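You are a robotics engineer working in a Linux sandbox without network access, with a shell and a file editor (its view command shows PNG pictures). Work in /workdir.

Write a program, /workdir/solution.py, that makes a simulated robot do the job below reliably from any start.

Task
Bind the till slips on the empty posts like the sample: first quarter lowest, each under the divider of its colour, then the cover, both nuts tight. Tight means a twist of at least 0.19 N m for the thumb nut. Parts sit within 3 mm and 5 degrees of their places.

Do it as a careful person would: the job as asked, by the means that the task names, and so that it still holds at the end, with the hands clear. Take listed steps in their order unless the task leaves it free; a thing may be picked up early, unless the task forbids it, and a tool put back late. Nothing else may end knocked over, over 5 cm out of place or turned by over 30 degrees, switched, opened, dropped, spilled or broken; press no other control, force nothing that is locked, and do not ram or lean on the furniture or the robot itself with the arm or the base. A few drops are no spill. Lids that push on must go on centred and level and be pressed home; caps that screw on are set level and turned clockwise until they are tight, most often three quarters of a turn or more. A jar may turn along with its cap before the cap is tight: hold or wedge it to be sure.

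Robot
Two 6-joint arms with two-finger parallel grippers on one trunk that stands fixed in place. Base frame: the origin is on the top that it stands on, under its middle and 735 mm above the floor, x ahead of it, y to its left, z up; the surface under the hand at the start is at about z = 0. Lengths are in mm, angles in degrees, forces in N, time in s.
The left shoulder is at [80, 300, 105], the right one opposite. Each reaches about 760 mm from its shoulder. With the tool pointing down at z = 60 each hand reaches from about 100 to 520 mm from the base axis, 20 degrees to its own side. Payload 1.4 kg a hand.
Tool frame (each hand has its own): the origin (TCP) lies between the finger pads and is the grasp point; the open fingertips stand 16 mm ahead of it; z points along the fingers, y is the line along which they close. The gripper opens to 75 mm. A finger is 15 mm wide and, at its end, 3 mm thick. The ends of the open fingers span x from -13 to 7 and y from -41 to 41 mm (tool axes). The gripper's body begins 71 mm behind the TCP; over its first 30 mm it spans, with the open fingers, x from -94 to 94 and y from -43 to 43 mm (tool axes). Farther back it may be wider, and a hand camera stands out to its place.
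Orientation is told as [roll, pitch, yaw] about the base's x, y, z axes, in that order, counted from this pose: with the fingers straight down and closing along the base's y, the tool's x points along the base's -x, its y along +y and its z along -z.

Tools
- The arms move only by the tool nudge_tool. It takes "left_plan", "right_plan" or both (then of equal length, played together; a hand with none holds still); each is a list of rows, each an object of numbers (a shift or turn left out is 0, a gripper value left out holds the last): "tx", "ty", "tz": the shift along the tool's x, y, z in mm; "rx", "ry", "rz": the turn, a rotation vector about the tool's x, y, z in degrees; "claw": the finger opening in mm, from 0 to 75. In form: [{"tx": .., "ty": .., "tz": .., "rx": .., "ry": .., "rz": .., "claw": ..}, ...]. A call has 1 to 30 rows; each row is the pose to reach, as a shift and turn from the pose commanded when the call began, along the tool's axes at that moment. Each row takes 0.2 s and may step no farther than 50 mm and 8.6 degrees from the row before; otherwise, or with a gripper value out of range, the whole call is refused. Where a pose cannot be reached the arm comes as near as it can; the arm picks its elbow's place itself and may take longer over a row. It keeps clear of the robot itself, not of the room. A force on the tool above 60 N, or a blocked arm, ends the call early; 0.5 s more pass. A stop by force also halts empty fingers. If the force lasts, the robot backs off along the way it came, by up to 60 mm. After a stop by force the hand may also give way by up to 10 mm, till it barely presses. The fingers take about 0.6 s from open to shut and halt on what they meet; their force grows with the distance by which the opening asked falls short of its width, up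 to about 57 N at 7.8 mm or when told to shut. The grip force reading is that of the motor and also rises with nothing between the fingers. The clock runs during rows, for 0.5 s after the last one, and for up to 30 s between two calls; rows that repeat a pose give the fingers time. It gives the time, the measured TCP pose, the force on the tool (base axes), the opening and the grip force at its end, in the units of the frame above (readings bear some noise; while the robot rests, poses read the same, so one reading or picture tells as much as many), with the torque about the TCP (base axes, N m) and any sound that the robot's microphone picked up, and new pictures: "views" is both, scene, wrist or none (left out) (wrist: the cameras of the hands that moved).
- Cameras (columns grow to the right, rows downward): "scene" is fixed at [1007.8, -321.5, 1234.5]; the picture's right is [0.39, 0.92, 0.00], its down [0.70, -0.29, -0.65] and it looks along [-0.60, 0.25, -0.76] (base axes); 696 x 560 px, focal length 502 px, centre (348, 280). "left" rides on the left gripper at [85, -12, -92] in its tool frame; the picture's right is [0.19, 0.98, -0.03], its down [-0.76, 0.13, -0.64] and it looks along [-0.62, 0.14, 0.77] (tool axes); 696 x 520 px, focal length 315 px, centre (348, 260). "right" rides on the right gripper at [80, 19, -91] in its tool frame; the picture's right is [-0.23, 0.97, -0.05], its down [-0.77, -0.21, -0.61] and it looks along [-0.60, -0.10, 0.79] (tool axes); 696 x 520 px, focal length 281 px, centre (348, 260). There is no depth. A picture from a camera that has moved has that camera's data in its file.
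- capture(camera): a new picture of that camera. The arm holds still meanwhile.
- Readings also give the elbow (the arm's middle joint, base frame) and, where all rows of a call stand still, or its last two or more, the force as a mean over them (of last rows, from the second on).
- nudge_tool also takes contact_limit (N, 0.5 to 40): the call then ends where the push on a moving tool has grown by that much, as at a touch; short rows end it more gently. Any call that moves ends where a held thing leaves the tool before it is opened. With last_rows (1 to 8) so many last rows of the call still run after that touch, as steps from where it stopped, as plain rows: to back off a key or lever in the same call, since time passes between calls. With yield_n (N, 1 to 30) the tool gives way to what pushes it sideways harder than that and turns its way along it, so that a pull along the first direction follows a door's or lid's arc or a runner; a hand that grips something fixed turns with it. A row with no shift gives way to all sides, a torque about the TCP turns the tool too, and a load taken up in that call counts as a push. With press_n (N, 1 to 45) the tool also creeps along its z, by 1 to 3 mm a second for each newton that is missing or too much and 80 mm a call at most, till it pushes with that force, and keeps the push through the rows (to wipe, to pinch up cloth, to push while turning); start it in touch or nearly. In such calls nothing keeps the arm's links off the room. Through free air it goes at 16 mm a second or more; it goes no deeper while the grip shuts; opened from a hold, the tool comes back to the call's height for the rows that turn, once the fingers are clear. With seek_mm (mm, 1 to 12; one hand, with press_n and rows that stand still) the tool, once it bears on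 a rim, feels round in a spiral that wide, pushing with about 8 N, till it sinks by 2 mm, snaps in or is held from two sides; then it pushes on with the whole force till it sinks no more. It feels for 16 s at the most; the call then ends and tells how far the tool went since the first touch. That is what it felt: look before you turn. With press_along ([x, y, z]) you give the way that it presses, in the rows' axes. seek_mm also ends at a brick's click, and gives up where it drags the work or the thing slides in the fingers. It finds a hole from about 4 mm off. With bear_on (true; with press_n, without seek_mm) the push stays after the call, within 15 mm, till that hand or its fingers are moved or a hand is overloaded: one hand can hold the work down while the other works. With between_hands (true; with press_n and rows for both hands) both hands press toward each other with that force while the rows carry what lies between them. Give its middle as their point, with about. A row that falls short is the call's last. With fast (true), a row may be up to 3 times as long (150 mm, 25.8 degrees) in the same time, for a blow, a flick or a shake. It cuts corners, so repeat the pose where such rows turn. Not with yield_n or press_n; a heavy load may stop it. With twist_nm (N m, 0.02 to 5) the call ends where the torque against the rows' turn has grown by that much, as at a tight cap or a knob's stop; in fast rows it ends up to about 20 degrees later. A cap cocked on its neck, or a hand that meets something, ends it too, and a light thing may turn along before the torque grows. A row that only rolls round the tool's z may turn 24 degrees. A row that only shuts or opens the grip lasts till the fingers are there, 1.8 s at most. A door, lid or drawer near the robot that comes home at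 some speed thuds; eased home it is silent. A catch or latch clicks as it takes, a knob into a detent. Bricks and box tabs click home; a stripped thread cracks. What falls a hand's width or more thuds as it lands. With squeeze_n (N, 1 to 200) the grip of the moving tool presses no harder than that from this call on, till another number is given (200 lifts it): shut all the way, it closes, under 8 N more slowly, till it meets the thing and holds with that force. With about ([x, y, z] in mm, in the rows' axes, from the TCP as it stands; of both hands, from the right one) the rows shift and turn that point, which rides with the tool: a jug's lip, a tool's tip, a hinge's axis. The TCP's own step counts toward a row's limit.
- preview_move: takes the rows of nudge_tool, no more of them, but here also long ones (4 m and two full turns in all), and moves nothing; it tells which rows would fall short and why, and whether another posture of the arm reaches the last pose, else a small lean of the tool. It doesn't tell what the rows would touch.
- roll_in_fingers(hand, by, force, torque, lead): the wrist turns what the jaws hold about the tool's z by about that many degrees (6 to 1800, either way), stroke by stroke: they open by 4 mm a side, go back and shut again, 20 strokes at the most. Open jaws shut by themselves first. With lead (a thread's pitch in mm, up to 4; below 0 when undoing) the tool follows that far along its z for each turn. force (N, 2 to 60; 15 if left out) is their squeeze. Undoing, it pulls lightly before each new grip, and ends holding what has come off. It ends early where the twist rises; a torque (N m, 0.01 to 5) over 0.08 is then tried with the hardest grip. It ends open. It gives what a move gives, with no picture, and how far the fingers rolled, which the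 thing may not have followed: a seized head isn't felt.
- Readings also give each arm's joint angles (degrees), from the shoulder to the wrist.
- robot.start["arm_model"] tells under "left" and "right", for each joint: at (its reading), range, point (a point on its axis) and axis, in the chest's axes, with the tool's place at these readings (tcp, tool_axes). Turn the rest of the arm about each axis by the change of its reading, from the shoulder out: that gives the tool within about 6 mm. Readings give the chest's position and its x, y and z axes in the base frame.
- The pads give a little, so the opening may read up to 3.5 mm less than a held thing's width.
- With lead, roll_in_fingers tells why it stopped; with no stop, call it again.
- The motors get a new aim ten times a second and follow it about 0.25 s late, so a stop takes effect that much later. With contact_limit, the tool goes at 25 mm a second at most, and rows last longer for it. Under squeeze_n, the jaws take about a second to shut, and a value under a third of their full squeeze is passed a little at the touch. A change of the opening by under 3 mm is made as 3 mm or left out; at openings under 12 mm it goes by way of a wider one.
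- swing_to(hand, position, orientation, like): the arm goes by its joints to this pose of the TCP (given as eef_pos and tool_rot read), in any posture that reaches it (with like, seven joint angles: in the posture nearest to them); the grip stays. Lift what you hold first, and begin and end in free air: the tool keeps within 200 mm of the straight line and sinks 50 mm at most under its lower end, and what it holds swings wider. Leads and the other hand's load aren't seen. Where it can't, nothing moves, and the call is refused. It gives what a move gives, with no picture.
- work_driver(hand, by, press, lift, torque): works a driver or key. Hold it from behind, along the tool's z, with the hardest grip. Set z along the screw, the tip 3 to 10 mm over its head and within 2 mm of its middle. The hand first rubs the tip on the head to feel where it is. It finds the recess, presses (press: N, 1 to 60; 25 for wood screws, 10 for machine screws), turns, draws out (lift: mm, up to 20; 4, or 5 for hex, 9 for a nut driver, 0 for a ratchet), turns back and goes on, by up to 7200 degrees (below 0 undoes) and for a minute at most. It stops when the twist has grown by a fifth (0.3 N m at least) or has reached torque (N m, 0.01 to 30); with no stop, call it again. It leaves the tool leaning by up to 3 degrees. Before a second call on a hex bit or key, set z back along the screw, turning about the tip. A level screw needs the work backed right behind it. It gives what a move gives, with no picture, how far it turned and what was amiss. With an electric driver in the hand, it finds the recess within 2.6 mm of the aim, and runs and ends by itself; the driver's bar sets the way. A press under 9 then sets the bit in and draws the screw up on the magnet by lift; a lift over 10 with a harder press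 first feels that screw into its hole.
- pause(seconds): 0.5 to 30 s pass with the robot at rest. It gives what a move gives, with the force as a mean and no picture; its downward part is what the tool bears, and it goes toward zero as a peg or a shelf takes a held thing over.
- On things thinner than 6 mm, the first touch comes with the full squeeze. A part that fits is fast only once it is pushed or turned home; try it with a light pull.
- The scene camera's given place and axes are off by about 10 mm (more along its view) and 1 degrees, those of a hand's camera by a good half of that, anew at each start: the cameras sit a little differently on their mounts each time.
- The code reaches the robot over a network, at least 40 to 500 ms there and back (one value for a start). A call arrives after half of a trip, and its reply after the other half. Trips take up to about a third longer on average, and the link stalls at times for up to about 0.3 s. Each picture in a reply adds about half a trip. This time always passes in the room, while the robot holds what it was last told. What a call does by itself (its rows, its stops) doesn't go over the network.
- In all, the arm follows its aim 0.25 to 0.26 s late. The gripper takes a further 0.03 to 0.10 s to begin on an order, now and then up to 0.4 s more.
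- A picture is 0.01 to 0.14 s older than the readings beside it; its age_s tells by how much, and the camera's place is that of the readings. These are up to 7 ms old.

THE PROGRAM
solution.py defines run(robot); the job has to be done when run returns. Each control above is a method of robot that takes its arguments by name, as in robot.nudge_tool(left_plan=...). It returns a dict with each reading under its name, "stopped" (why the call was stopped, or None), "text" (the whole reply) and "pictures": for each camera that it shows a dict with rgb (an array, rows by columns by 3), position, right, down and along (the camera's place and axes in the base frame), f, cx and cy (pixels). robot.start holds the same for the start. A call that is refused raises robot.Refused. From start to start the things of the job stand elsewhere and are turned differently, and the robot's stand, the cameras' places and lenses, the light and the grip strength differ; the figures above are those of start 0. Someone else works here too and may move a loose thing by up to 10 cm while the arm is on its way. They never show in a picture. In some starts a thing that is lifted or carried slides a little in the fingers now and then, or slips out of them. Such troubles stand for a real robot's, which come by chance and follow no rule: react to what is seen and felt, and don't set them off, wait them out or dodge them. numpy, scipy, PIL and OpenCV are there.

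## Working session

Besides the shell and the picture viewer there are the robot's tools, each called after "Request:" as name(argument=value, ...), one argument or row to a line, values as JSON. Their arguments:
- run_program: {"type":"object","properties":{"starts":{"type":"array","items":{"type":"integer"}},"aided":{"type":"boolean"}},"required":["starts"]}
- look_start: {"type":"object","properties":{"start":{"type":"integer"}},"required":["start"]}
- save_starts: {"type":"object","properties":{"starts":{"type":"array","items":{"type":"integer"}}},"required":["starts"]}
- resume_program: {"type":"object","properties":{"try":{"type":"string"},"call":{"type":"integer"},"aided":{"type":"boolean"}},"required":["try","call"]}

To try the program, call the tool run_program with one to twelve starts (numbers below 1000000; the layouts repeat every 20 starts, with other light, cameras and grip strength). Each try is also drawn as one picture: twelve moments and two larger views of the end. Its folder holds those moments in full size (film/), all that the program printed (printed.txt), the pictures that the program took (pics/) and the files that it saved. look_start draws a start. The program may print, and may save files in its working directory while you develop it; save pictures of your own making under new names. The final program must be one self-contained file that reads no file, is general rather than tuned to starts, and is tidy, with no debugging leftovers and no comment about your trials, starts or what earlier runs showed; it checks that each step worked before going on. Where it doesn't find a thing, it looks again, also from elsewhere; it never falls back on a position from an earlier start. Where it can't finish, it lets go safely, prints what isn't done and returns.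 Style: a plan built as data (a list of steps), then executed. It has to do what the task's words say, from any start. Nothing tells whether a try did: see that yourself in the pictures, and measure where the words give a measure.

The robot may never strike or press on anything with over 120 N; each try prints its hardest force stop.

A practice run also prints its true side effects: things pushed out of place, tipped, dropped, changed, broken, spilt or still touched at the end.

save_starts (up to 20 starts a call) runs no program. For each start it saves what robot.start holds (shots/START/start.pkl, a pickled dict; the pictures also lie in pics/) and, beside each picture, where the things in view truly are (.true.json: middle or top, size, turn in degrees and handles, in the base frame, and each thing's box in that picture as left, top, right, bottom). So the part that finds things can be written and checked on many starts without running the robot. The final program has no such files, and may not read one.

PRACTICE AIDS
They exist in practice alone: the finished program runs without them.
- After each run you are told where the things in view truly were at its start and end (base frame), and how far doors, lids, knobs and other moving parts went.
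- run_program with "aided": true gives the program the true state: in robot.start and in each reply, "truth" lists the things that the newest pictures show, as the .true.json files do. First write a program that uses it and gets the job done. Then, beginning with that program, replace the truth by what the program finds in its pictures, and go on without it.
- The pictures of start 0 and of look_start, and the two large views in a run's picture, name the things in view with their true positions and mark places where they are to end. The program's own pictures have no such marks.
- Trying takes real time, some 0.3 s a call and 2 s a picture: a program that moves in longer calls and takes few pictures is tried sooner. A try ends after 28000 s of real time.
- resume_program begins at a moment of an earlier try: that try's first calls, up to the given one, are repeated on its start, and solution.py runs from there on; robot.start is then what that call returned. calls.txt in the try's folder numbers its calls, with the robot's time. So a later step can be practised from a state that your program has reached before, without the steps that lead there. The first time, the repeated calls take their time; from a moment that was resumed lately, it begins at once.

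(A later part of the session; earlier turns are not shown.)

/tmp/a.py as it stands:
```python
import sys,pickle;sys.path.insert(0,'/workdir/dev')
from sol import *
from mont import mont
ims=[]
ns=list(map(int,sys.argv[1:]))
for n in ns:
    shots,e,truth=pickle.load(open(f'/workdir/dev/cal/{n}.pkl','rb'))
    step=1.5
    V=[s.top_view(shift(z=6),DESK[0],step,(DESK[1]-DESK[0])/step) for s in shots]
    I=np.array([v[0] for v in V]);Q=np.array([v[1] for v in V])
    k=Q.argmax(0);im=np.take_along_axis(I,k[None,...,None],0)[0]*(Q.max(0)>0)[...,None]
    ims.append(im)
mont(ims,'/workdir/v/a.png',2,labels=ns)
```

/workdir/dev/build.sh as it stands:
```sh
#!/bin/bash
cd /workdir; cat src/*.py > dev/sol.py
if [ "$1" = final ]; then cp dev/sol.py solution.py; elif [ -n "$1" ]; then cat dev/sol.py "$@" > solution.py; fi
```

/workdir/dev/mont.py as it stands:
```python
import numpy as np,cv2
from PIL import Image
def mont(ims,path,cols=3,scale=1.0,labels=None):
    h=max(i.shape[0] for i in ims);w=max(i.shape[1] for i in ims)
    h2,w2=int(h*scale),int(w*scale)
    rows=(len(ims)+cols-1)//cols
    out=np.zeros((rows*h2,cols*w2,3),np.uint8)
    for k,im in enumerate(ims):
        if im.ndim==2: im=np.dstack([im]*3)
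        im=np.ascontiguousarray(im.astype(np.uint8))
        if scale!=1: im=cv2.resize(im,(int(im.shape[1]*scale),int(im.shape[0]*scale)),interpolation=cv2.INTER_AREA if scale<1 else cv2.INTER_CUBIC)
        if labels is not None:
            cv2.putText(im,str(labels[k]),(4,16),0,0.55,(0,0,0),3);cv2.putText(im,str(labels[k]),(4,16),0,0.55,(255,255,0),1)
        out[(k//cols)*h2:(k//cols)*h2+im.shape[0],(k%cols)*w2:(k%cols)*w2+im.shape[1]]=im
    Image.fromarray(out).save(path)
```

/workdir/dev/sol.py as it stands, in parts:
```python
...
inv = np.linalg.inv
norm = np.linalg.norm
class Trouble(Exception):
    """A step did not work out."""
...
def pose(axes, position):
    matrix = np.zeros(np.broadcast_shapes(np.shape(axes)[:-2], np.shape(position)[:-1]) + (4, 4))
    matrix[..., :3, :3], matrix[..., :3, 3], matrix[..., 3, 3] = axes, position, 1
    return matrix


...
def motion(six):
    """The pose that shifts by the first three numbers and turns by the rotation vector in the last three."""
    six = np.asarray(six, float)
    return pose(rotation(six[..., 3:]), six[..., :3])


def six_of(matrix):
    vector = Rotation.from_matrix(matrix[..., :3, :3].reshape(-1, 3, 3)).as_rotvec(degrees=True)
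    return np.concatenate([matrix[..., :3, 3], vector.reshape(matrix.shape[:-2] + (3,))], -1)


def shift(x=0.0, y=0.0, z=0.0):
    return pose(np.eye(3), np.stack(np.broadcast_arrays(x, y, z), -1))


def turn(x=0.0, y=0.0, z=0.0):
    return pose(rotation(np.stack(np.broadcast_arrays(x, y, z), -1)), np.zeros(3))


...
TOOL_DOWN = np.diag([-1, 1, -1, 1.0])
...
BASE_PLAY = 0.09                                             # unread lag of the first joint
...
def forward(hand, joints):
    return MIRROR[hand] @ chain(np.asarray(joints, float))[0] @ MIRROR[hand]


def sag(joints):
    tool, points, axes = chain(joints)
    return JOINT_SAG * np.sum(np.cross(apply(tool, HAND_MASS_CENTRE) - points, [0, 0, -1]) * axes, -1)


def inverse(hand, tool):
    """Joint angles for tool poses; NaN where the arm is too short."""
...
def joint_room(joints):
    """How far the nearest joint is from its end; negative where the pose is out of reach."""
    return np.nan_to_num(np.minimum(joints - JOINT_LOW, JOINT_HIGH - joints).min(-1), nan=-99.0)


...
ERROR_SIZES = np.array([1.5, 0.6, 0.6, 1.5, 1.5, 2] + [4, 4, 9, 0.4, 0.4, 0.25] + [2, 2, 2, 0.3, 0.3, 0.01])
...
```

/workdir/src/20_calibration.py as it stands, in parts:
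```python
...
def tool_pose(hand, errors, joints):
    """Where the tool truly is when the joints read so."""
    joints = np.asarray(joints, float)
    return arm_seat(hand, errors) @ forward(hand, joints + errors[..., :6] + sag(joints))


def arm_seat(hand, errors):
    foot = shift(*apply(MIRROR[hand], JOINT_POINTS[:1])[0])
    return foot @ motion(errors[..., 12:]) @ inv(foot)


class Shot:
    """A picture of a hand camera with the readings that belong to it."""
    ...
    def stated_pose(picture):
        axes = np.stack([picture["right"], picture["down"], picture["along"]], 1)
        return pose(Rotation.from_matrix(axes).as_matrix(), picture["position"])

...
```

View /workdir/v/a.png

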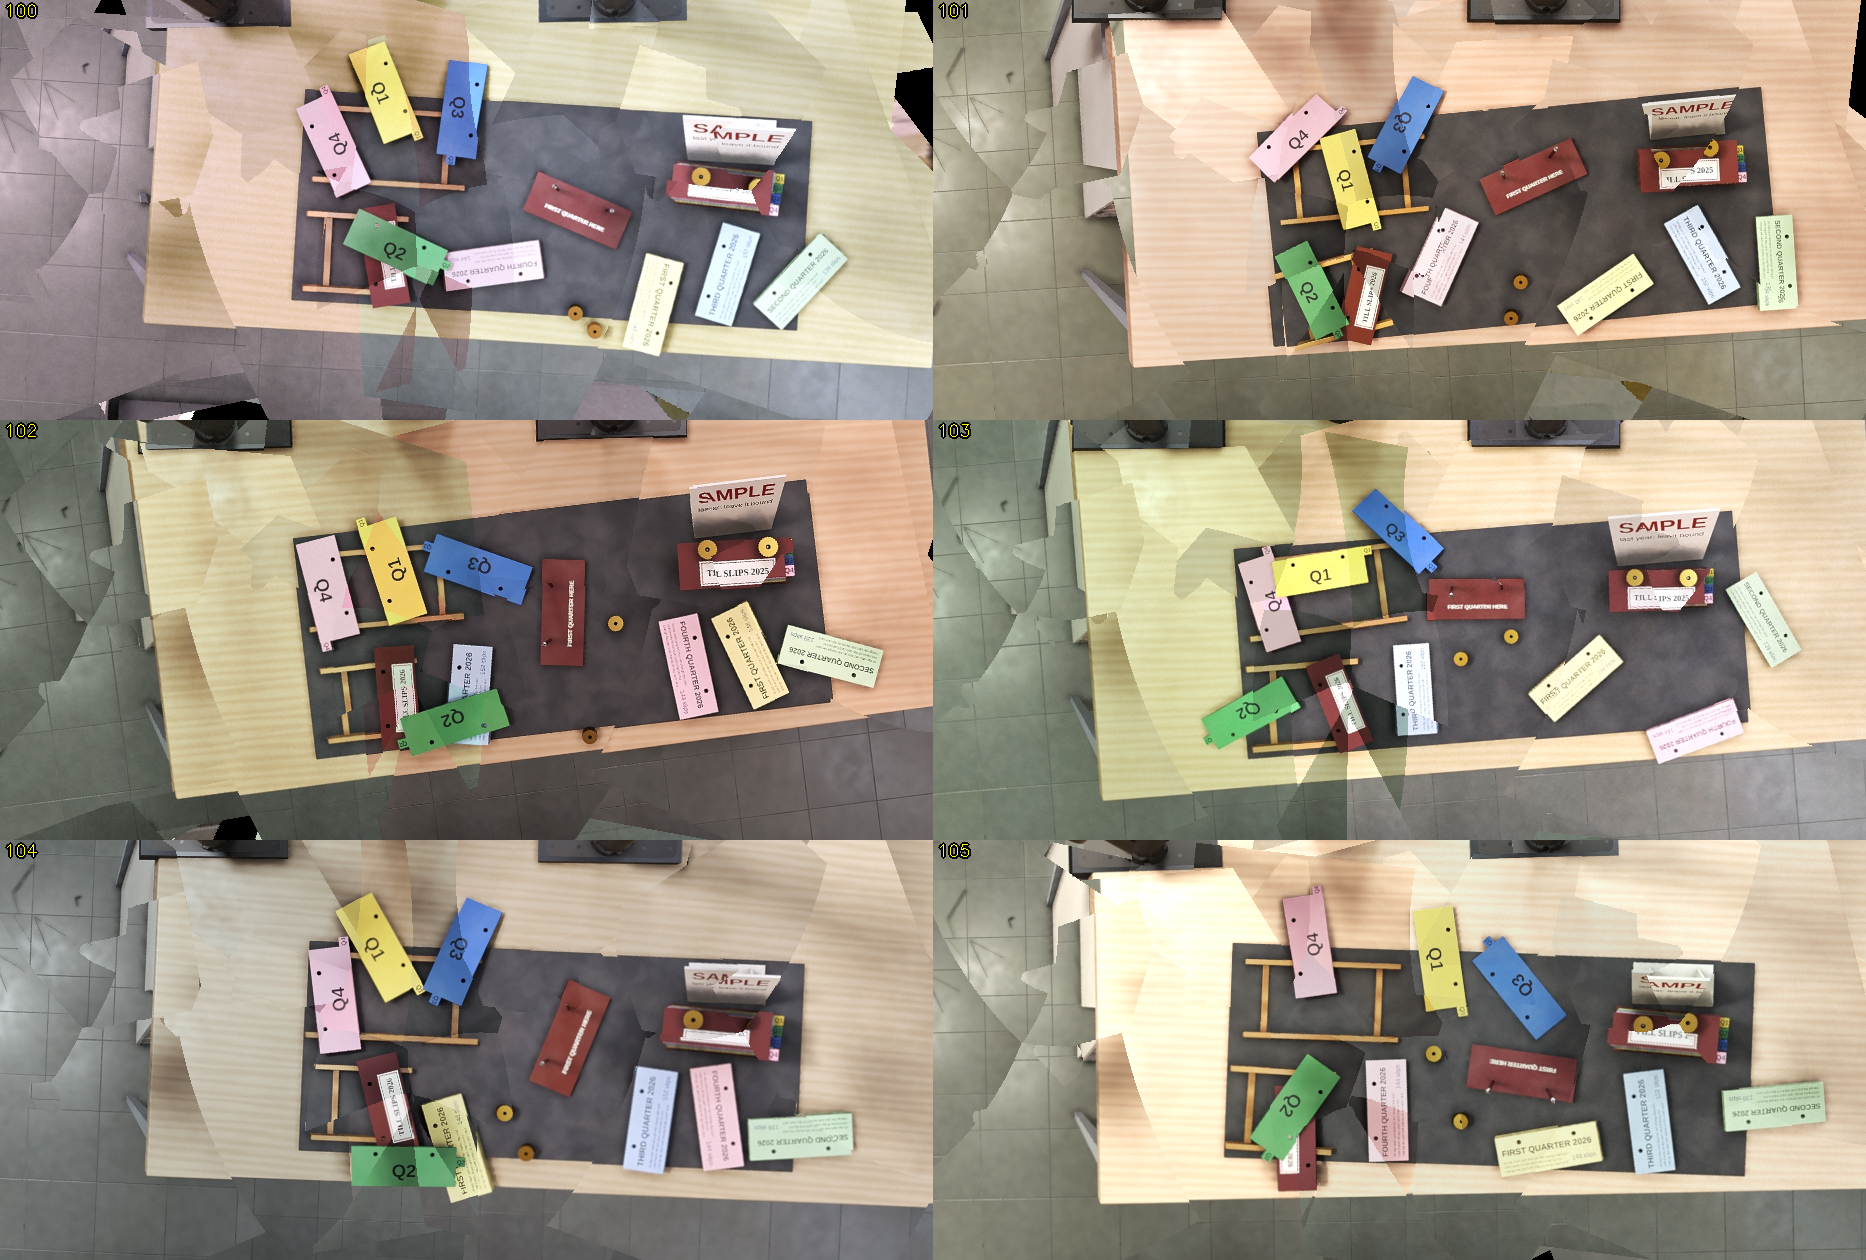

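```bash
cd /workdir && sed -i 's/step=1.5/step=2.0/; s/a.png.,2,/a.png'"'"',3,/' /tmp/a.py && python3 /tmp/a.py $(seq 106 119)
```

```text
(no output)
```

View /workdir/v/a.png

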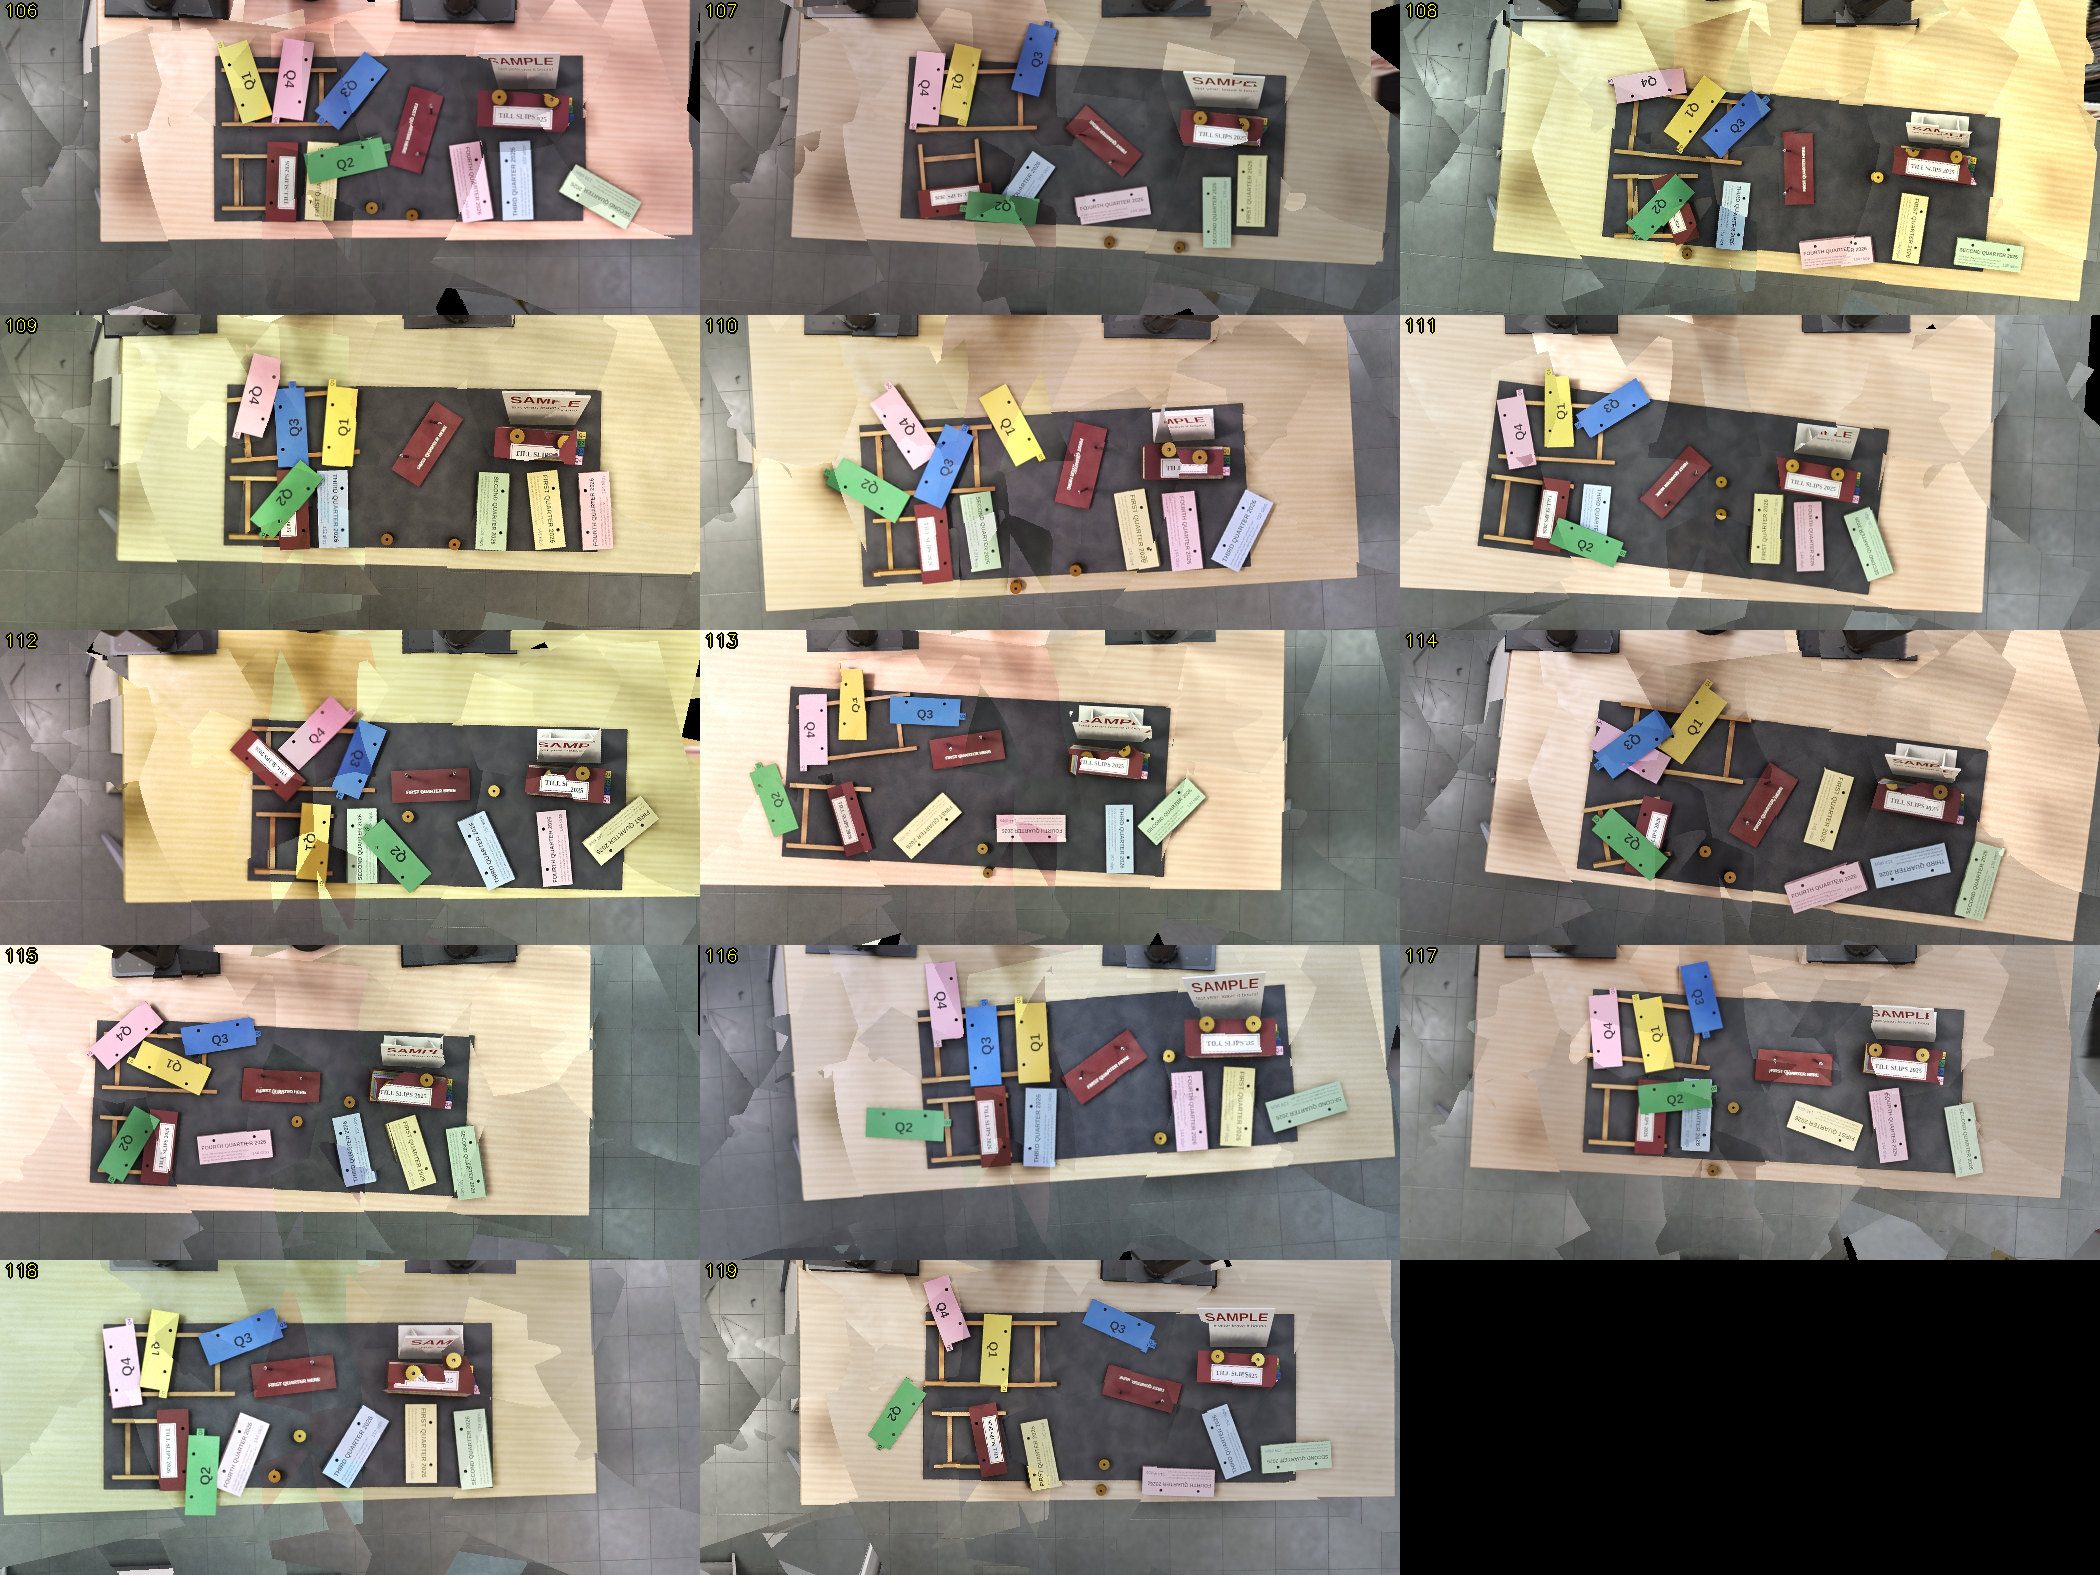

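```bash
cd /workdir && cat > src/30_arm.py <<'E'
# ---------------------------------------------------------------- the arms

ROW_KEYS = ("tx", "ty", "tz", "rx", "ry", "rz")
OPEN = 75.0
RAISED = np.array([0, 5, 75, 80, 90, 0.0])
PARKED = np.array([-45, -30, 100, 80, 90, 0.0])
SURVEY = np.array([[37, 3, 88, 83, 120, -98], [2, -13, 117, 73, 138, -109], [-21, 19, 74, 83, 123, -107],
                   [-10, 10, 96, 81, 131, -70], [6, -13, 98, 80, 76, 59], [-41, 12, 68, 84, 61, 109],
                   [-43, 13, 92, 79, 40, 103], [34, 9, 70, 81, 81, 105], [16, 32, 69, 81, 49, 84],
                   [10, 12, 89, 82, 38, 26.0]])


class Arm:
    """One arm. Its poses are true ones: the calibrated errors are taken out of the readings."""

    def __init__(self, robot, hand):
        self.robot, self.hand = robot, hand
        self.errors, self.drift, self.joints = np.zeros(len(ERROR_SIZES)), 0.0, None
        self.read(robot.start)
        self.mount = inv(forward(hand, self.joints)) @ Shot.stated_pose(robot.start["pictures"][hand])
        self.aim = forward(hand, self.joints)

    def read(self, reply):
        axes = Rotation.from_euler("xyz", reply[self.hand + "_tool_rot"], degrees=True).as_matrix()
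        joints = inverse(self.hand, pose(axes, reply[self.hand + "_eef_pos"]) @ TOOL_DOWN)
        if self.joints is not None:
            self.drift = float(np.clip(self.drift + (joints[0] - self.joints[0]) / BASE_PLAY, -1, 1))
        self.joints, self.opening, self.reply = joints, reply[self.hand + "_grip_width"], reply
        return reply

    @property
    def tool(self):
        return tool_pose(self.hand, self.errors, self.joints - BASE_PLAY * self.drift * (np.arange(6) == 0))

    def joints_for(self, tool):
        """The joint readings at which the tool truly has this pose."""
        bent = inverse(self.hand, inv(arm_seat(self.hand, self.errors)) @ tool) - self.errors[:6]
        known = np.nan_to_num(bent)
        return bent - sag(known - sag(known))

    def follow(self, path, claw=None, look=False, **options):
        """Plays a list of joint readings as rows."""
        aims = forward(self.hand, path)
        for first in range(0, len(aims), 30):
            rows = [dict(zip(ROW_KEYS, map(float, six))) for six in six_of(inv(self.aim) @ aims[first:first + 30])]
            if claw is not None:
                rows[0]["claw"] = float(claw)
            views = "wrist" if look and first + 30 >= len(aims) else "none"
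            reply = self.read(self.robot.nudge_tool(**{self.hand + "_plan": rows}, views=views, **options))
            self.aim = aims[first:first + 30][-1]
            if reply["stopped"]:
                self.aim = forward(self.hand, self.joints)
                break
        return reply

    def shot(self):
        picture = self.reply["pictures"].get(self.hand) or self.robot.capture(camera=self.hand)["pictures"][self.hand]
        return Shot(self.hand, picture, self.mount, self.opening, self.drift, self.errors)

    def joint_path(self, start, goal):
        for count in range(2, 200):
            path = np.linspace(start, goal, count)
            tools = forward(self.hand, path)
            steps = six_of(inv(tools[:-1]) @ tools[1:])
            if norm(steps[:, :3], axis=1).max() < 40 and norm(steps[:, 3:], axis=1).max() < 7.5:
                return path[1:]

    def swing(self, goal, **options):
        path = self.joint_path(self.joints, goal)
        return self.follow(np.vstack([path, path[-1]]), **options)

    def line(self, goal, stride=20.0, **options):
        six = six_of(inv(self.tool) @ goal)
        count = int(max(norm(six[:3]) / stride, norm(six[3:]) / stride * 5)) + 1
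        path = self.joints_for(self.tool @ motion(six * np.linspace(0, 1, count + 1)[1:, None]))
        if joint_room(path).min() < 0:
            raise Trouble("out of reach")
        return self.follow(path, **options)


E
cat > dev/x1.py <<'E'
import pickle
np.set_printoptions(precision=2,suppress=True,linewidth=200)
def run(robot):
    a=Arm(robot,'left');rng=np.random.default_rng(0);log=[]
    a.swing(RAISED)
    T0=shift(380,250,160)@turn(z=40)@TOOL_DOWN
    a.swing(a.joints_for(T0))
    def rec(tag):
        log.append((tag,inverse('left',a.aim),a.joints.copy(),a.reply['time_s'],a.reply['left_ft_force']))
        print(tag,round(a.reply['time_s'],2),'cmd-read joints',log[-1][1]-log[-1][2],'step',log[-1][1]-log[max(0,len(log)-2)][1],'mm',a.aim[:3,3]-forward('left',a.joints)[:3,3],a.reply['left_ft_force'])
    rec('s')
    for k in range(4):
        a.read(robot.pause(seconds=1));rec('pause')
    for k in range(4):
        a.follow(inverse('left',a.aim)[None]);rec('zero')
    for k in range(60):
        s=[10,3,1][k%3]
        T=(T0 if k%3==0 else a.aim)@motion(rng.normal(size=6)*[s,s,s,s/5,s/5,s/5])
        a.follow(np.linspace(inverse('left',a.aim),inverse('left',T),3)[1:]);rec('m%d'%s)
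        if k%10==0:
            a.read(robot.pause(seconds=1));rec('pause')
            a.read(robot.pause(seconds=5));rec('pause')
    pickle.dump(log,open('log.pkl','wb'))
E
dev/build.sh dev/x1.py
```

```text
(no output)
```

Request:
run_program(
  starts=[116],
  aided=true,
)

```text
start 116: the program ran to its end; ended at 117 s after 82 calls; force stops 0; side effects: none; picture: runs/008_start116/film.png
truly, at the start (base frame, mm): file back middle [310.0, 198.0, 36.0], turned 128.0 degrees; yellow slip bundle middle [378.0, 466.0, 5.0], turned -1.0 degrees; yellow divider middle [260.0, 50.0, 10.0], turned -175.0 degrees; green slip bundle middle [371.0, 606.0, 4.0], turned -71.0 degrees; green divider middle [441.0, -192.0, 2.0], turned 90.0 degrees; blue slip bundle middle [436.0, 74.0, 5.0], turned -179.0 degrees; blue divider middle [270.0, -47.0, 10.0], turned -174.0 degrees; pink slip bundle middle [391.0, 370.0, 5.0], turned 6.0 degrees; pink divider middle [194.0, -128.0, 8.0], turned 8.0 degrees; file cover middle [438.0, -21.0, 10.0], turned 7.0 degrees; thumb nut middle [447.0, 315.0, 7.0], turned 102.0 degrees; thumb nut middle [282.0, 326.0, 7.0], turned 54.0 degrees; black desk pad middle [328.0, 204.0, -2.0], turned 97.0 degrees; finished slip file middle [248.0, 446.0, 38.0], turned 94.0 degrees; wooden rest middle [443.0, -67.0, 4.0], turned 97.0 degrees; sample sign middle [175.0, 443.0, 50.0], turned 97.0 degrees
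truly, at the end (base frame, mm): file back middle [310.0, 198.0, 36.0], turned 128.0 degrees; yellow slip bundle middle [378.0, 466.0, 5.0], turned -1.0 degrees; yellow divider middle [260.0, 50.0, 10.0], turned -175.0 degrees; green slip bundle middle [371.0, 606.0, 4.0], turned -71.0 degrees; green divider middle [441.0, -192.0, 2.0], turned 90.0 degrees; blue slip bundle middle [436.0, 74.0, 5.0], turned -179.0 degrees; blue divider middle [270.0, -47.0, 10.0], turned -174.0 degrees; pink slip bundle middle [391.0, 370.0, 5.0], turned 6.0 degrees; pink divider middle [194.0, -128.0, 8.0], turned 8.0 degrees; file cover middle [438.0, -21.0, 10.0], turned 7.0 degrees; thumb nut middle [447.0, 315.0, 7.0], turned 102.0 degrees; black desk pad middle [328.0, 204.0, -2.0], turned 97.0 degrees; wooden rest middle [443.0, -67.0, 4.0], turned 97.0 degrees; finished slip file middle [248.0, 446.0, 38.0], turned 94.0 degrees; sample sign middle [175.0, 443.0, 50.0], turned 97.0 degrees; wooden rest middle [276.0, -45.0, 4.0], turned 97.0 degrees
 [-0.11 -0.6   9.6 ] [2.3, -0.7, 0.9]
m10 95.5 cmd-read joints [ 0.72  2.4  -5.32  4.46  0.67  0.28] step [ 2.29 -1.49 -1.13  5.84  2.65  2.3 ] mm [ 1.8  -2.14 10.81] [-4.5, 2.7, -3.1]
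m3 96.5 cmd-read joints [ 0.67  2.46 -5.23  4.43  0.3   0.25] step [-0.1   0.08 -0.95  0.42 -0.78  0.1 ] mm [ 1.37 -2.93 10.16] [-1.3, 0.4, -1.3]
m1 97.5 cmd-read joints [ 0.73  2.54 -5.54  4.71  0.49  0.21] step [ 0.11  0.1  -0.84  0.58  0.14  0.3 ] mm [ 1.17 -2.62 10.98] [1.0, 1.1, -1.3]
m10 98.5 cmd-read joints [ 0.67  3.87 -7.56  5.82  0.59 -0.12] step [ -4.5    9.01 -10.79   4.62  -1.33  -6.43] mm [ 3.8  -2.07 10.71] [-5.7, -0.7, -3.5]
m3 99.5 cmd-read joints [ 0.53  3.11 -6.47  5.1   0.83  0.04] step [-0.28 -0.3   0.05 -0.46  0.37 -0.8 ] mm [ 2.54 -0.69 10.1 ] [-1.8, 0.3, -0.8]
m1 100.5 cmd-read joints [ 0.6   3.48 -7.2   5.96  1.    0.32] step [ 0.29  0.18 -0.1   0.45  0.53  0.31] mm [ 1.88 -0.71 11.38] [6.7, 0.3, 3.1]
pause 102.2 cmd-read joints [ 0.72  3.36 -7.16  5.85  0.77  0.43] step [0. 0. 0. 0. 0. 0.] mm [ 2.08 -2.11 11.88] [0.4, 0.7, 1.3]
pause 107.8 cmd-read joints [ 0.72  3.36 -7.16  5.85  0.77  0.43] step [0. 0. 0. 0. 0. 0.] mm [ 2.08 -2.11 11.88] [0.8, -0.1, -0.1]
m10 108.8 cmd-read joints [ 0.97  2.05 -4.8   4.2   0.65  0.31] step [ 1.21 -3.41  7.38 -7.63 -2.4   4.11] mm [ 0.38 -3.89  9.25] [6.8, -0.2, 3.6]
m3 109.8 cmd-read joints [ 0.7   2.04 -4.81  4.17  0.53  0.33] step [ 0.91 -0.62  1.46 -1.26  0.29  1.08] mm [ 0.92 -2.72  9.47] [7.3, 0.5, 2.1]
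m1 110.7 cmd-read joints [ 0.65  2.01 -4.75  4.06  0.77  0.22] step [-0.07 -0.04  0.09 -0.13  0.23 -0.13] mm [ 1.17 -1.71  9.23] [1.8, 0.7, 0.8]
m10 111.8 cmd-read joints [ 0.84  2.2  -5.09  4.51  0.85  0.02] step [ 0.15 -0.66  1.16  1.58  0.13 -0.31] mm [ 0.6  -2.23 10.02] [-3.7, 1.0, -0.9]
m3 112.8 cmd-read joints [ 0.83  3.   -5.48  4.57  0.85  0.42] step [ 0.57  0.77 -0.53  0.01 -0.07  0.78] mm [ 2.55 -2.62  7.33] [4.0, 0.9, 2.5]
m1 113.8 cmd-read joints [ 0.78  2.57 -5.11  4.31  0.8   0.43] step [ 0.34  0.2  -0.03 -0.07  0.38  0.3 ] mm [ 1.99 -2.44  8.02] [-1.8, 0.6, -1.3]
m10 114.8 cmd-read joints [ 0.75  2.03 -5.47  4.64  0.85  0.11] step [ 0.16 -0.99 -0.99  2.78  1.51 -0.51] mm [ 1.11 -1.77 12.58] [-5.0, 0.0, -4.1]
m3 115.9 cmd-read joints [ 0.72  2.27 -5.09  4.45  0.36  0.29] step [ 0.05 -2.03  1.5  -0.52 -0.67  0.55] mm [ 0.65 -3.   10.22] [2.4, -0.7, -0.7]
m1 116.9 cmd-read joints [ 0.63  2.1  -4.94  4.42  0.21  0.1 ] step [ 0.13 -0.11  0.09  0.11 -0.15 -0.07] mm [ 0.06 -2.81 10.57] [1.8, 0.7, 0.2]
```

```bash
cd /workdir && head -16 runs/008_start116/printed.txt | cut -c1-190; head -5 runs/008_start116/calls.txt | cut -c1-300
```

```text
s 3.6 cmd-read joints [ 0.08  0.24 -0.1   0.06 -0.17  0.28] step [0. 0. 0. 0. 0. 0.] mm [ 0.37 -1.12 -0.77] [2.2, 0.0, 2.1]
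pause 5.2 cmd-read joints [ 0.08  0.25 -0.13  0.09 -0.17  0.28] step [0. 0. 0. 0. 0. 0.] mm [ 0.37 -1.12 -0.67] [-0.8, 1.9, 0.4]
pause 6.8 cmd-read joints [ 0.08  0.25 -0.13  0.09 -0.17  0.28] step [0. 0. 0. 0. 0. 0.] mm [ 0.37 -1.12 -0.67] [0.4, 0.3, 0.2]
pause 8.4 cmd-read joints [ 0.08  0.25 -0.13  0.09 -0.17  0.28] step [0. 0. 0. 0. 0. 0.] mm [ 0.37 -1.12 -0.67] [0.6, 0.5, 0.8]
pause 10.0 cmd-read joints [ 0.08  0.25 -0.13  0.09 -0.17  0.28] step [0. 0. 0. 0. 0. 0.] mm [ 0.37 -1.12 -0.67] [0.5, 0.3, 0.8]
zero 10.8 cmd-read joints [ 0.08  0.25 -0.13  0.09 -0.17  0.28] step [ 0. -0.  0. -0.  0.  0.] mm [ 0.37 -1.12 -0.67] [0.4, 0.8, 1.6]
zero 11.6 cmd-read joints [ 0.08  0.25 -0.13  0.09 -0.17  0.28] step [ 0. -0.  0.  0.  0.  0.] mm [ 0.37 -1.12 -0.67] [0.0, 0.7, 1.0]
zero 12.4 cmd-read joints [ 0.08  0.25 -0.13  0.09 -0.17  0.28] step [-0.  0.  0.  0.  0. -0.] mm [ 0.37 -1.12 -0.67] [1.2, -0.1, 0.1]
zero 13.2 cmd-read joints [ 0.08  0.25 -0.13  0.09 -0.17  0.28] step [-0.  0.  0.  0.  0. -0.] mm [ 0.37 -1.12 -0.67] [0.2, -1.0, 0.6]
m10 14.2 cmd-read joints [ 0.04 -0.39  0.24 -0.25  0.11  0.02] step [ 0.64 -0.64  2.83 -2.6   0.64 -0.09] mm [-0.11  0.08  1.  ] [-0.9, 0.6, -0.4]
pause 15.8 cmd-read joints [ 0.07 -0.3   0.14 -0.18  0.18  0.05] step [0. 0. 0. 0. 0. 0.] mm [-0.01  0.08  0.9 ] [1.8, 0.9, 0.9]
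pause 21.4 cmd-read joints [ 0.07 -0.3   0.14 -0.18  0.18  0.05] step [0. 0. 0. 0. 0. 0.] mm [-0.01  0.08  0.9 ] [0.8, -0.1, 1.5]
m3 22.4 cmd-read joints [ 0.2  -0.42  0.2   0.22  0.22  0.16] step [ 0.5  -0.81  0.54  0.53  0.81  0.48] mm [-2.08 -0.42  1.42] [2.4, 0.4, 0.9]
m1 23.4 cmd-read joints [ 0.06 -0.01 -0.34  0.24  0.39  0.07] step [-0.15  0.5  -0.98  0.5   0.18 -0.09] mm [0.25 0.76 1.33] [-1.1, 0.4, -0.6]
m10 24.4 cmd-read joints [-0.36 -0.35  0.29 -0.25 -0.31 -0.43] step [-2.26 -3.7   3.86 -2.34 -2.73 -2.25] mm [-0.25  1.34  0.69] [2.7, -0.2, 1.2]
m3 25.4 cmd-read joints [ 0.04 -0.53  0.09  0.08  0.24  0.04] step [ 0.57 -0.27 -0.21  0.64  0.62  0.44] mm [-1.14  0.49  2.24] [0.5, 0.7, -2.1]
1 1.6 s nudge_tool
2 3.6 s nudge_tool
3 5.2 s pause
4 6.8 s pause
5 8.4 s pause
```

```bash
cd /workdir && python3 - <<'E'
import pickle,numpy as np
np.set_printoptions(precision=2,suppress=True,linewidth=200)
L=pickle.load(open('runs/008_start116/log.pkl','rb'))
for i,l in enumerate(L[13:45]): print(l[0],l[1].round(0),l[1]-l[2],l[1]-L[i+12][1])
E
```

```text
m1 [ 4. 18. 77. 85. 92. 44.] [ 0.06 -0.01 -0.34  0.24  0.39  0.07] [-0.15  0.5  -0.98  0.5   0.18 -0.09]
m10 [ 2. 14. 80. 83. 89. 42.] [-0.36 -0.35  0.29 -0.25 -0.31 -0.43] [-2.26 -3.7   3.86 -2.34 -2.73 -2.25]
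m3 [ 3. 14. 80. 83. 89. 42.] [ 0.04 -0.53  0.09  0.08  0.24  0.04] [ 0.57 -0.27 -0.21  0.64  0.62  0.44]
m1 [ 3. 14. 80. 83. 89. 42.] [ 0.03 -0.38 -0.09  0.07  0.12 -0.14] [-0.14  0.18 -0.26  0.04 -0.12 -0.21]
m10 [ 3. 17. 79. 81. 89. 40.] [ 0.1   0.16 -0.01 -0.09  0.05 -0.07] [ 0.28  2.73 -0.97 -2.93  0.07 -1.85]
m3 [ 3. 16. 80. 81. 89. 39.] [ 0.13 -0.05  0.21  0.08 -0.06 -0.14] [ 0.05 -0.19  0.6   0.39 -0.41 -1.13]
m1 [ 3. 16. 80. 81. 89. 39.] [ 0.1  -0.35  0.37  0.04  0.03 -0.21] [ 0.12 -0.37  0.58 -0.06  0.2  -0.01]
m10 [ 2. 18. 77. 83. 91. 43.] [-0.28  0.09 -0.1   0.17  0.11  0.18] [-1.34  1.62 -3.41  2.02  1.35  4.3 ]
m3 [ 2. 19. 77. 82. 91. 44.] [ 0.    0.12  0.02 -0.2   0.31  0.3 ] [ 0.28  1.01 -0.15 -0.5   0.09  0.44]
pause [ 2. 19. 77. 82. 91. 44.] [ 0.    0.12  0.05 -0.23  0.31  0.3 ] [0. 0. 0. 0. 0. 0.]
pause [ 2. 19. 77. 82. 91. 44.] [ 0.    0.12  0.05 -0.23  0.31  0.3 ] [0. 0. 0. 0. 0. 0.]
m1 [ 2. 19. 77. 83. 91. 44.] [ 0.04 -0.2   0.35 -0.09  0.13  0.3 ] [ 0.18 -0.18  0.4   0.09  0.32  0.05]
m10 [ 7. 19. 78. 84. 93. 45.] [0.13 0.13 0.24 0.05 0.1  0.25] [4.6  0.45 1.42 1.12 1.8  1.41]
m3 [ 6. 18. 80. 83. 93. 45.] [-0.1  -0.51  0.2  -0.04  0.25  0.15] [-0.53 -1.02  1.4  -0.3   0.44  0.13]
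m1 [ 6. 18. 80. 83. 93. 45.] [-0.24 -0.73  0.46 -0.38  0.18 -0.35] [-0.23 -0.15  0.29 -0.44 -0.07 -0.59]
m10 [ 2. 19. 74. 89. 91. 40.] [-0.16  0.29 -1.57  1.21 -0.12 -0.32] [-4.22  0.99 -6.35  5.94 -2.37 -4.73]
m3 [ 2. 20. 71. 91. 91. 40.] [ 0.35  1.48 -4.06  3.21  0.25 -0.39] [ 0.55  1.28 -2.57  2.07  0.44 -0.03]
m1 [ 3. 20. 71. 91. 92. 40.] [ 0.56  1.78 -4.23  3.29  0.53 -0.2 ] [ 0.26  0.23 -0.11 -0.05  0.28  0.14]
m10 [ 1. 23. 68. 89. 90. 40.] [ 0.32  2.09 -4.1   2.8   0.23 -0.08] [-2.    2.43 -3.23 -1.64 -1.57  0.35]
m3 [ 1. 23. 69. 88. 89. 40.] [ 0.59  1.95 -3.68  2.98  0.32 -0.32] [ 0.25 -0.09  1.21 -1.02 -0.66 -0.45]
m1 [ 1. 23. 69. 88. 90. 40.] [ 0.51  1.81 -4.04  3.29  0.45 -0.15] [ 0.07 -0.14  0.21  0.09  0.24  0.22]
pause [ 1. 23. 69. 88. 90. 40.] [ 0.51  1.81 -4.04  3.29  0.45 -0.15] [0. 0. 0. 0. 0. 0.]
pause [ 1. 23. 69. 88. 90. 40.] [ 0.51  1.81 -4.04  3.29  0.45 -0.15] [0. 0. 0. 0. 0. 0.]
m10 [ 3. 22. 69. 89. 93. 43.] [ 0.53  1.55 -3.91  3.32  0.57 -0.01] [ 2.08 -0.97 -0.01  0.83  3.42  2.49]
m3 [ 2. 21. 70. 89. 92. 41.] [ 0.25  1.54 -3.69  3.22  0.19 -0.47] [-0.76 -0.6   0.93 -0.15 -1.03 -1.45]
m1 [ 2. 21. 70. 89. 92. 41.] [ 0.26  1.62 -3.8   3.11  0.08 -0.54] [-0.44  0.24 -0.26  0.01 -0.11 -0.52]
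m10 [ 5. 20. 69. 91. 91. 43.] [ 0.58  1.37 -3.92  3.14  0.2  -0.07] [ 3.22 -1.67 -0.93  1.57 -0.52  2.35]
m3 [ 5. 20. 68. 92. 91. 44.] [ 0.59  2.   -4.95  4.02  0.41  0.04] [-0.09  0.39 -1.15  0.96  0.23  0.81]
m1 [ 5. 20. 67. 92. 92. 44.] [ 0.75  2.48 -5.87  4.86  0.69  0.27] [ 0.17  0.48 -0.91  0.85  0.28  0.25]
m10 [ 3. 20. 78. 83. 90. 46.] [ 0.34  1.92 -4.32  4.02  0.5   0.12] [-2.24 -0.82 10.89 -9.49 -1.83  1.93]
m3 [ 3. 19. 80. 82. 90. 46.] [ 0.43  1.65 -4.13  4.03  0.37  0.07] [ 0.09 -0.99  2.16 -0.8  -0.42 -0.13]
m1 [ 3. 18. 80. 82. 90. 46.] [ 0.56  1.5  -4.15  3.93  0.5   0.15] [ 0.15 -0.45  0.19 -0.16  0.13  0.2 ]
```

```bash
cd /workdir && cat > dev/x1.py <<'E'
import pickle
def run(robot):
    a=Arm(robot,'left');rng=np.random.default_rng(0);log=[]
    a.swing(RAISED)
    T0=shift(330,330,135)@turn(z=40)@TOOL_DOWN
    q0=inverse('left',T0)
    a.swing(q0)
    def rec(tag):
        log.append((tag,inverse('left',a.aim),a.joints.copy(),a.reply['time_s'],a.reply['left_ft_force']))
    rec('s')
    for step,rows in ((0.1,1),(0.1,3),(0.3,1),(0.3,3)):
        for k in list(range(1,13))+list(range(11,-13,-1))+list(range(-11,1)):
            a.follow(np.linspace(inverse('left',a.aim),q0+step*k*np.array([1,1,-1,-1,1,1]),rows+1)[1:]);rec('r%g_%d'%(step,rows))
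    for mode in ('plain','hold','dither','dither2'):
      for k in range(20):
        q=q0+rng.normal(size=6)*1.2
        P=list(np.linspace(inverse('left',a.aim),q,3)[1:])
        if mode=='hold':P+=[q]*8
        if mode=='dither':P+=[q+np.array([1,1,-1,-1,1,1])*(-1)**i*A for i,A in enumerate(np.linspace(0.9,0,10))]
        if mode=='dither2':P+=[q+np.array([1,1,-1,-1,1,1])*(-1)**i*A for i,A in enumerate(np.linspace(0.3,0,10))]
        a.follow(np.array(P));rec(mode)
    pickle.dump(log,open('log.pkl','wb'))
E
dev/build.sh dev/x1.py
```

```text
(no output)
```

Request:
run_program(
  starts=[100],
  aided=true,
)

```text
start 100: the program ran to its end; ended at 450 s after 274 calls; force stops 0; side effects: none; picture: runs/009_start100/film.png
truly, at the start (base frame, mm): file back middle [389.0, 240.0, 37.0], turned 66.0 degrees; yellow slip bundle middle [533.0, 350.0, 8.0], turned -16.0 degrees; yellow divider middle [211.0, -45.0, 11.0], turned 21.0 degrees; green slip bundle middle [502.0, 574.0, 8.0], turned 136.0 degrees; green divider middle [441.0, -28.0, 18.0], turned 64.0 degrees; blue slip bundle middle [489.0, 463.0, 8.0], turned 162.0 degrees; blue divider middle [239.0, 67.0, 13.0], turned -9.0 degrees; pink slip bundle middle [470.0, 111.0, 8.0], turned -83.0 degrees; pink divider middle [278.0, -128.0, 13.0], turned -156.0 degrees; file cover middle [451.0, -53.0, 15.0], turned -172.0 degrees; thumb nut middle [572.0, 263.0, 6.0], turned 41.0 degrees; thumb nut middle [543.0, 234.0, 10.0], turned 136.0 degrees; black desk pad middle [389.0, 202.0, 2.0], turned 86.0 degrees; finished slip file middle [357.0, 464.0, 39.0], turned 83.0 degrees; sample sign middle [286.0, 474.0, 59.0], turned 86.0 degrees; wooden rest middle [448.0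, -95.0, 8.0], turned 86.0 degrees
truly, at the end (base frame, mm): file back middle [389.0, 240.0, 37.0], turned 66.0 degrees; yellow slip bundle middle [533.0, 350.0, 8.0], turned -16.0 degrees; yellow divider middle [211.0, -45.0, 11.0], turned 21.0 degrees; green slip bundle middle [502.0, 574.0, 8.0], turned 136.0 degrees; green divider middle [441.0, -28.0, 18.0], turned 64.0 degrees; blue slip bundle middle [489.0, 463.0, 8.0], turned 162.0 degrees; blue divider middle [239.0, 67.0, 13.0], turned -9.0 degrees; pink slip bundle middle [470.0, 111.0, 8.0], turned -83.0 degrees; pink divider middle [278.0, -128.0, 13.0], turned -156.0 degrees; file cover middle [451.0, -53.0, 15.0], turned -172.0 degrees; thumb nut middle [572.0, 263.0, 6.0], turned 41.0 degrees; thumb nut middle [543.0, 234.0, 10.0], turned 136.0 degrees; finished slip file middle [357.0, 464.0, 39.0], turned 83.0 degrees; black desk pad middle [389.0, 202.0, 2.0], turned 86.0 degrees; sample sign middle [286.0, 474.0, 59.0], turned 86.0 degrees; wooden rest middle [448.0, -95.0, 8.0], turned 86.0 degrees
```

```bash
cd /workdir && python3 - <<'E'
import pickle,numpy as np,cv2
np.set_printoptions(precision=2,suppress=True,linewidth=200)
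L=pickle.load(open('runs/009_start100/log.pkl','rb'))
C=np.array([l[1] for l in L]);R=np.array([l[2] for l in L]);tags=[l[0] for l in L]
print(C[0])
im=np.full((6*150,len(L)*6,3),255,np.uint8)
for j in range(6):
    y0=75+150*j
    for d in (-.5,0,.5): cv2.line(im,(0,int(y0-100*d)),(im.shape[1],int(y0-100*d)),(200,200,200))
    cv2.polylines(im,[np.c_[np.arange(len(L))*6,y0-100*(C-R)[:,j]].astype(np.int32)],False,(0,0,255))
    cv2.polylines(im,[np.c_[np.arange(len(L))*6,y0-15*(C-C[0])[:,j]].astype(np.int32)],False,(0,160,0))
for i in range(1,len(L)):
    if tags[i]!=tags[i-1]: cv2.line(im,(6*i,0),(6*i,900),(0,0,0));cv2.putText(im,tags[i],(6*i+3,14),0,.5,(0,0,0))
cv2.imwrite('v/a.png',im)
for m in ('plain','hold','dither','dither2'):
    k=[i for i,t in enumerate(tags) if t==m];print(m,(C-R)[k].mean(0),(C-R)[k].std(0))
E
```

```text
[-10.86   8.09  93.64  78.27  90.    29.14]
plain [ 0.1   0.02 -0.11  0.    0.01  0.06] [0.21 0.33 0.32 0.24 0.17 0.23]
hold [-0.02  0.12 -0.17 -0.06 -0.02  0.09] [0.19 0.29 0.25 0.24 0.25 0.29]
dither [-0.04 -0.01  0.01 -0.12 -0.02  0.03] [0.08 0.13 0.17 0.12 0.07 0.1 ]
dither2 [-0.    0.03 -0.06 -0.03 -0.02  0.05] [0.1  0.07 0.12 0.09 0.15 0.12]
```

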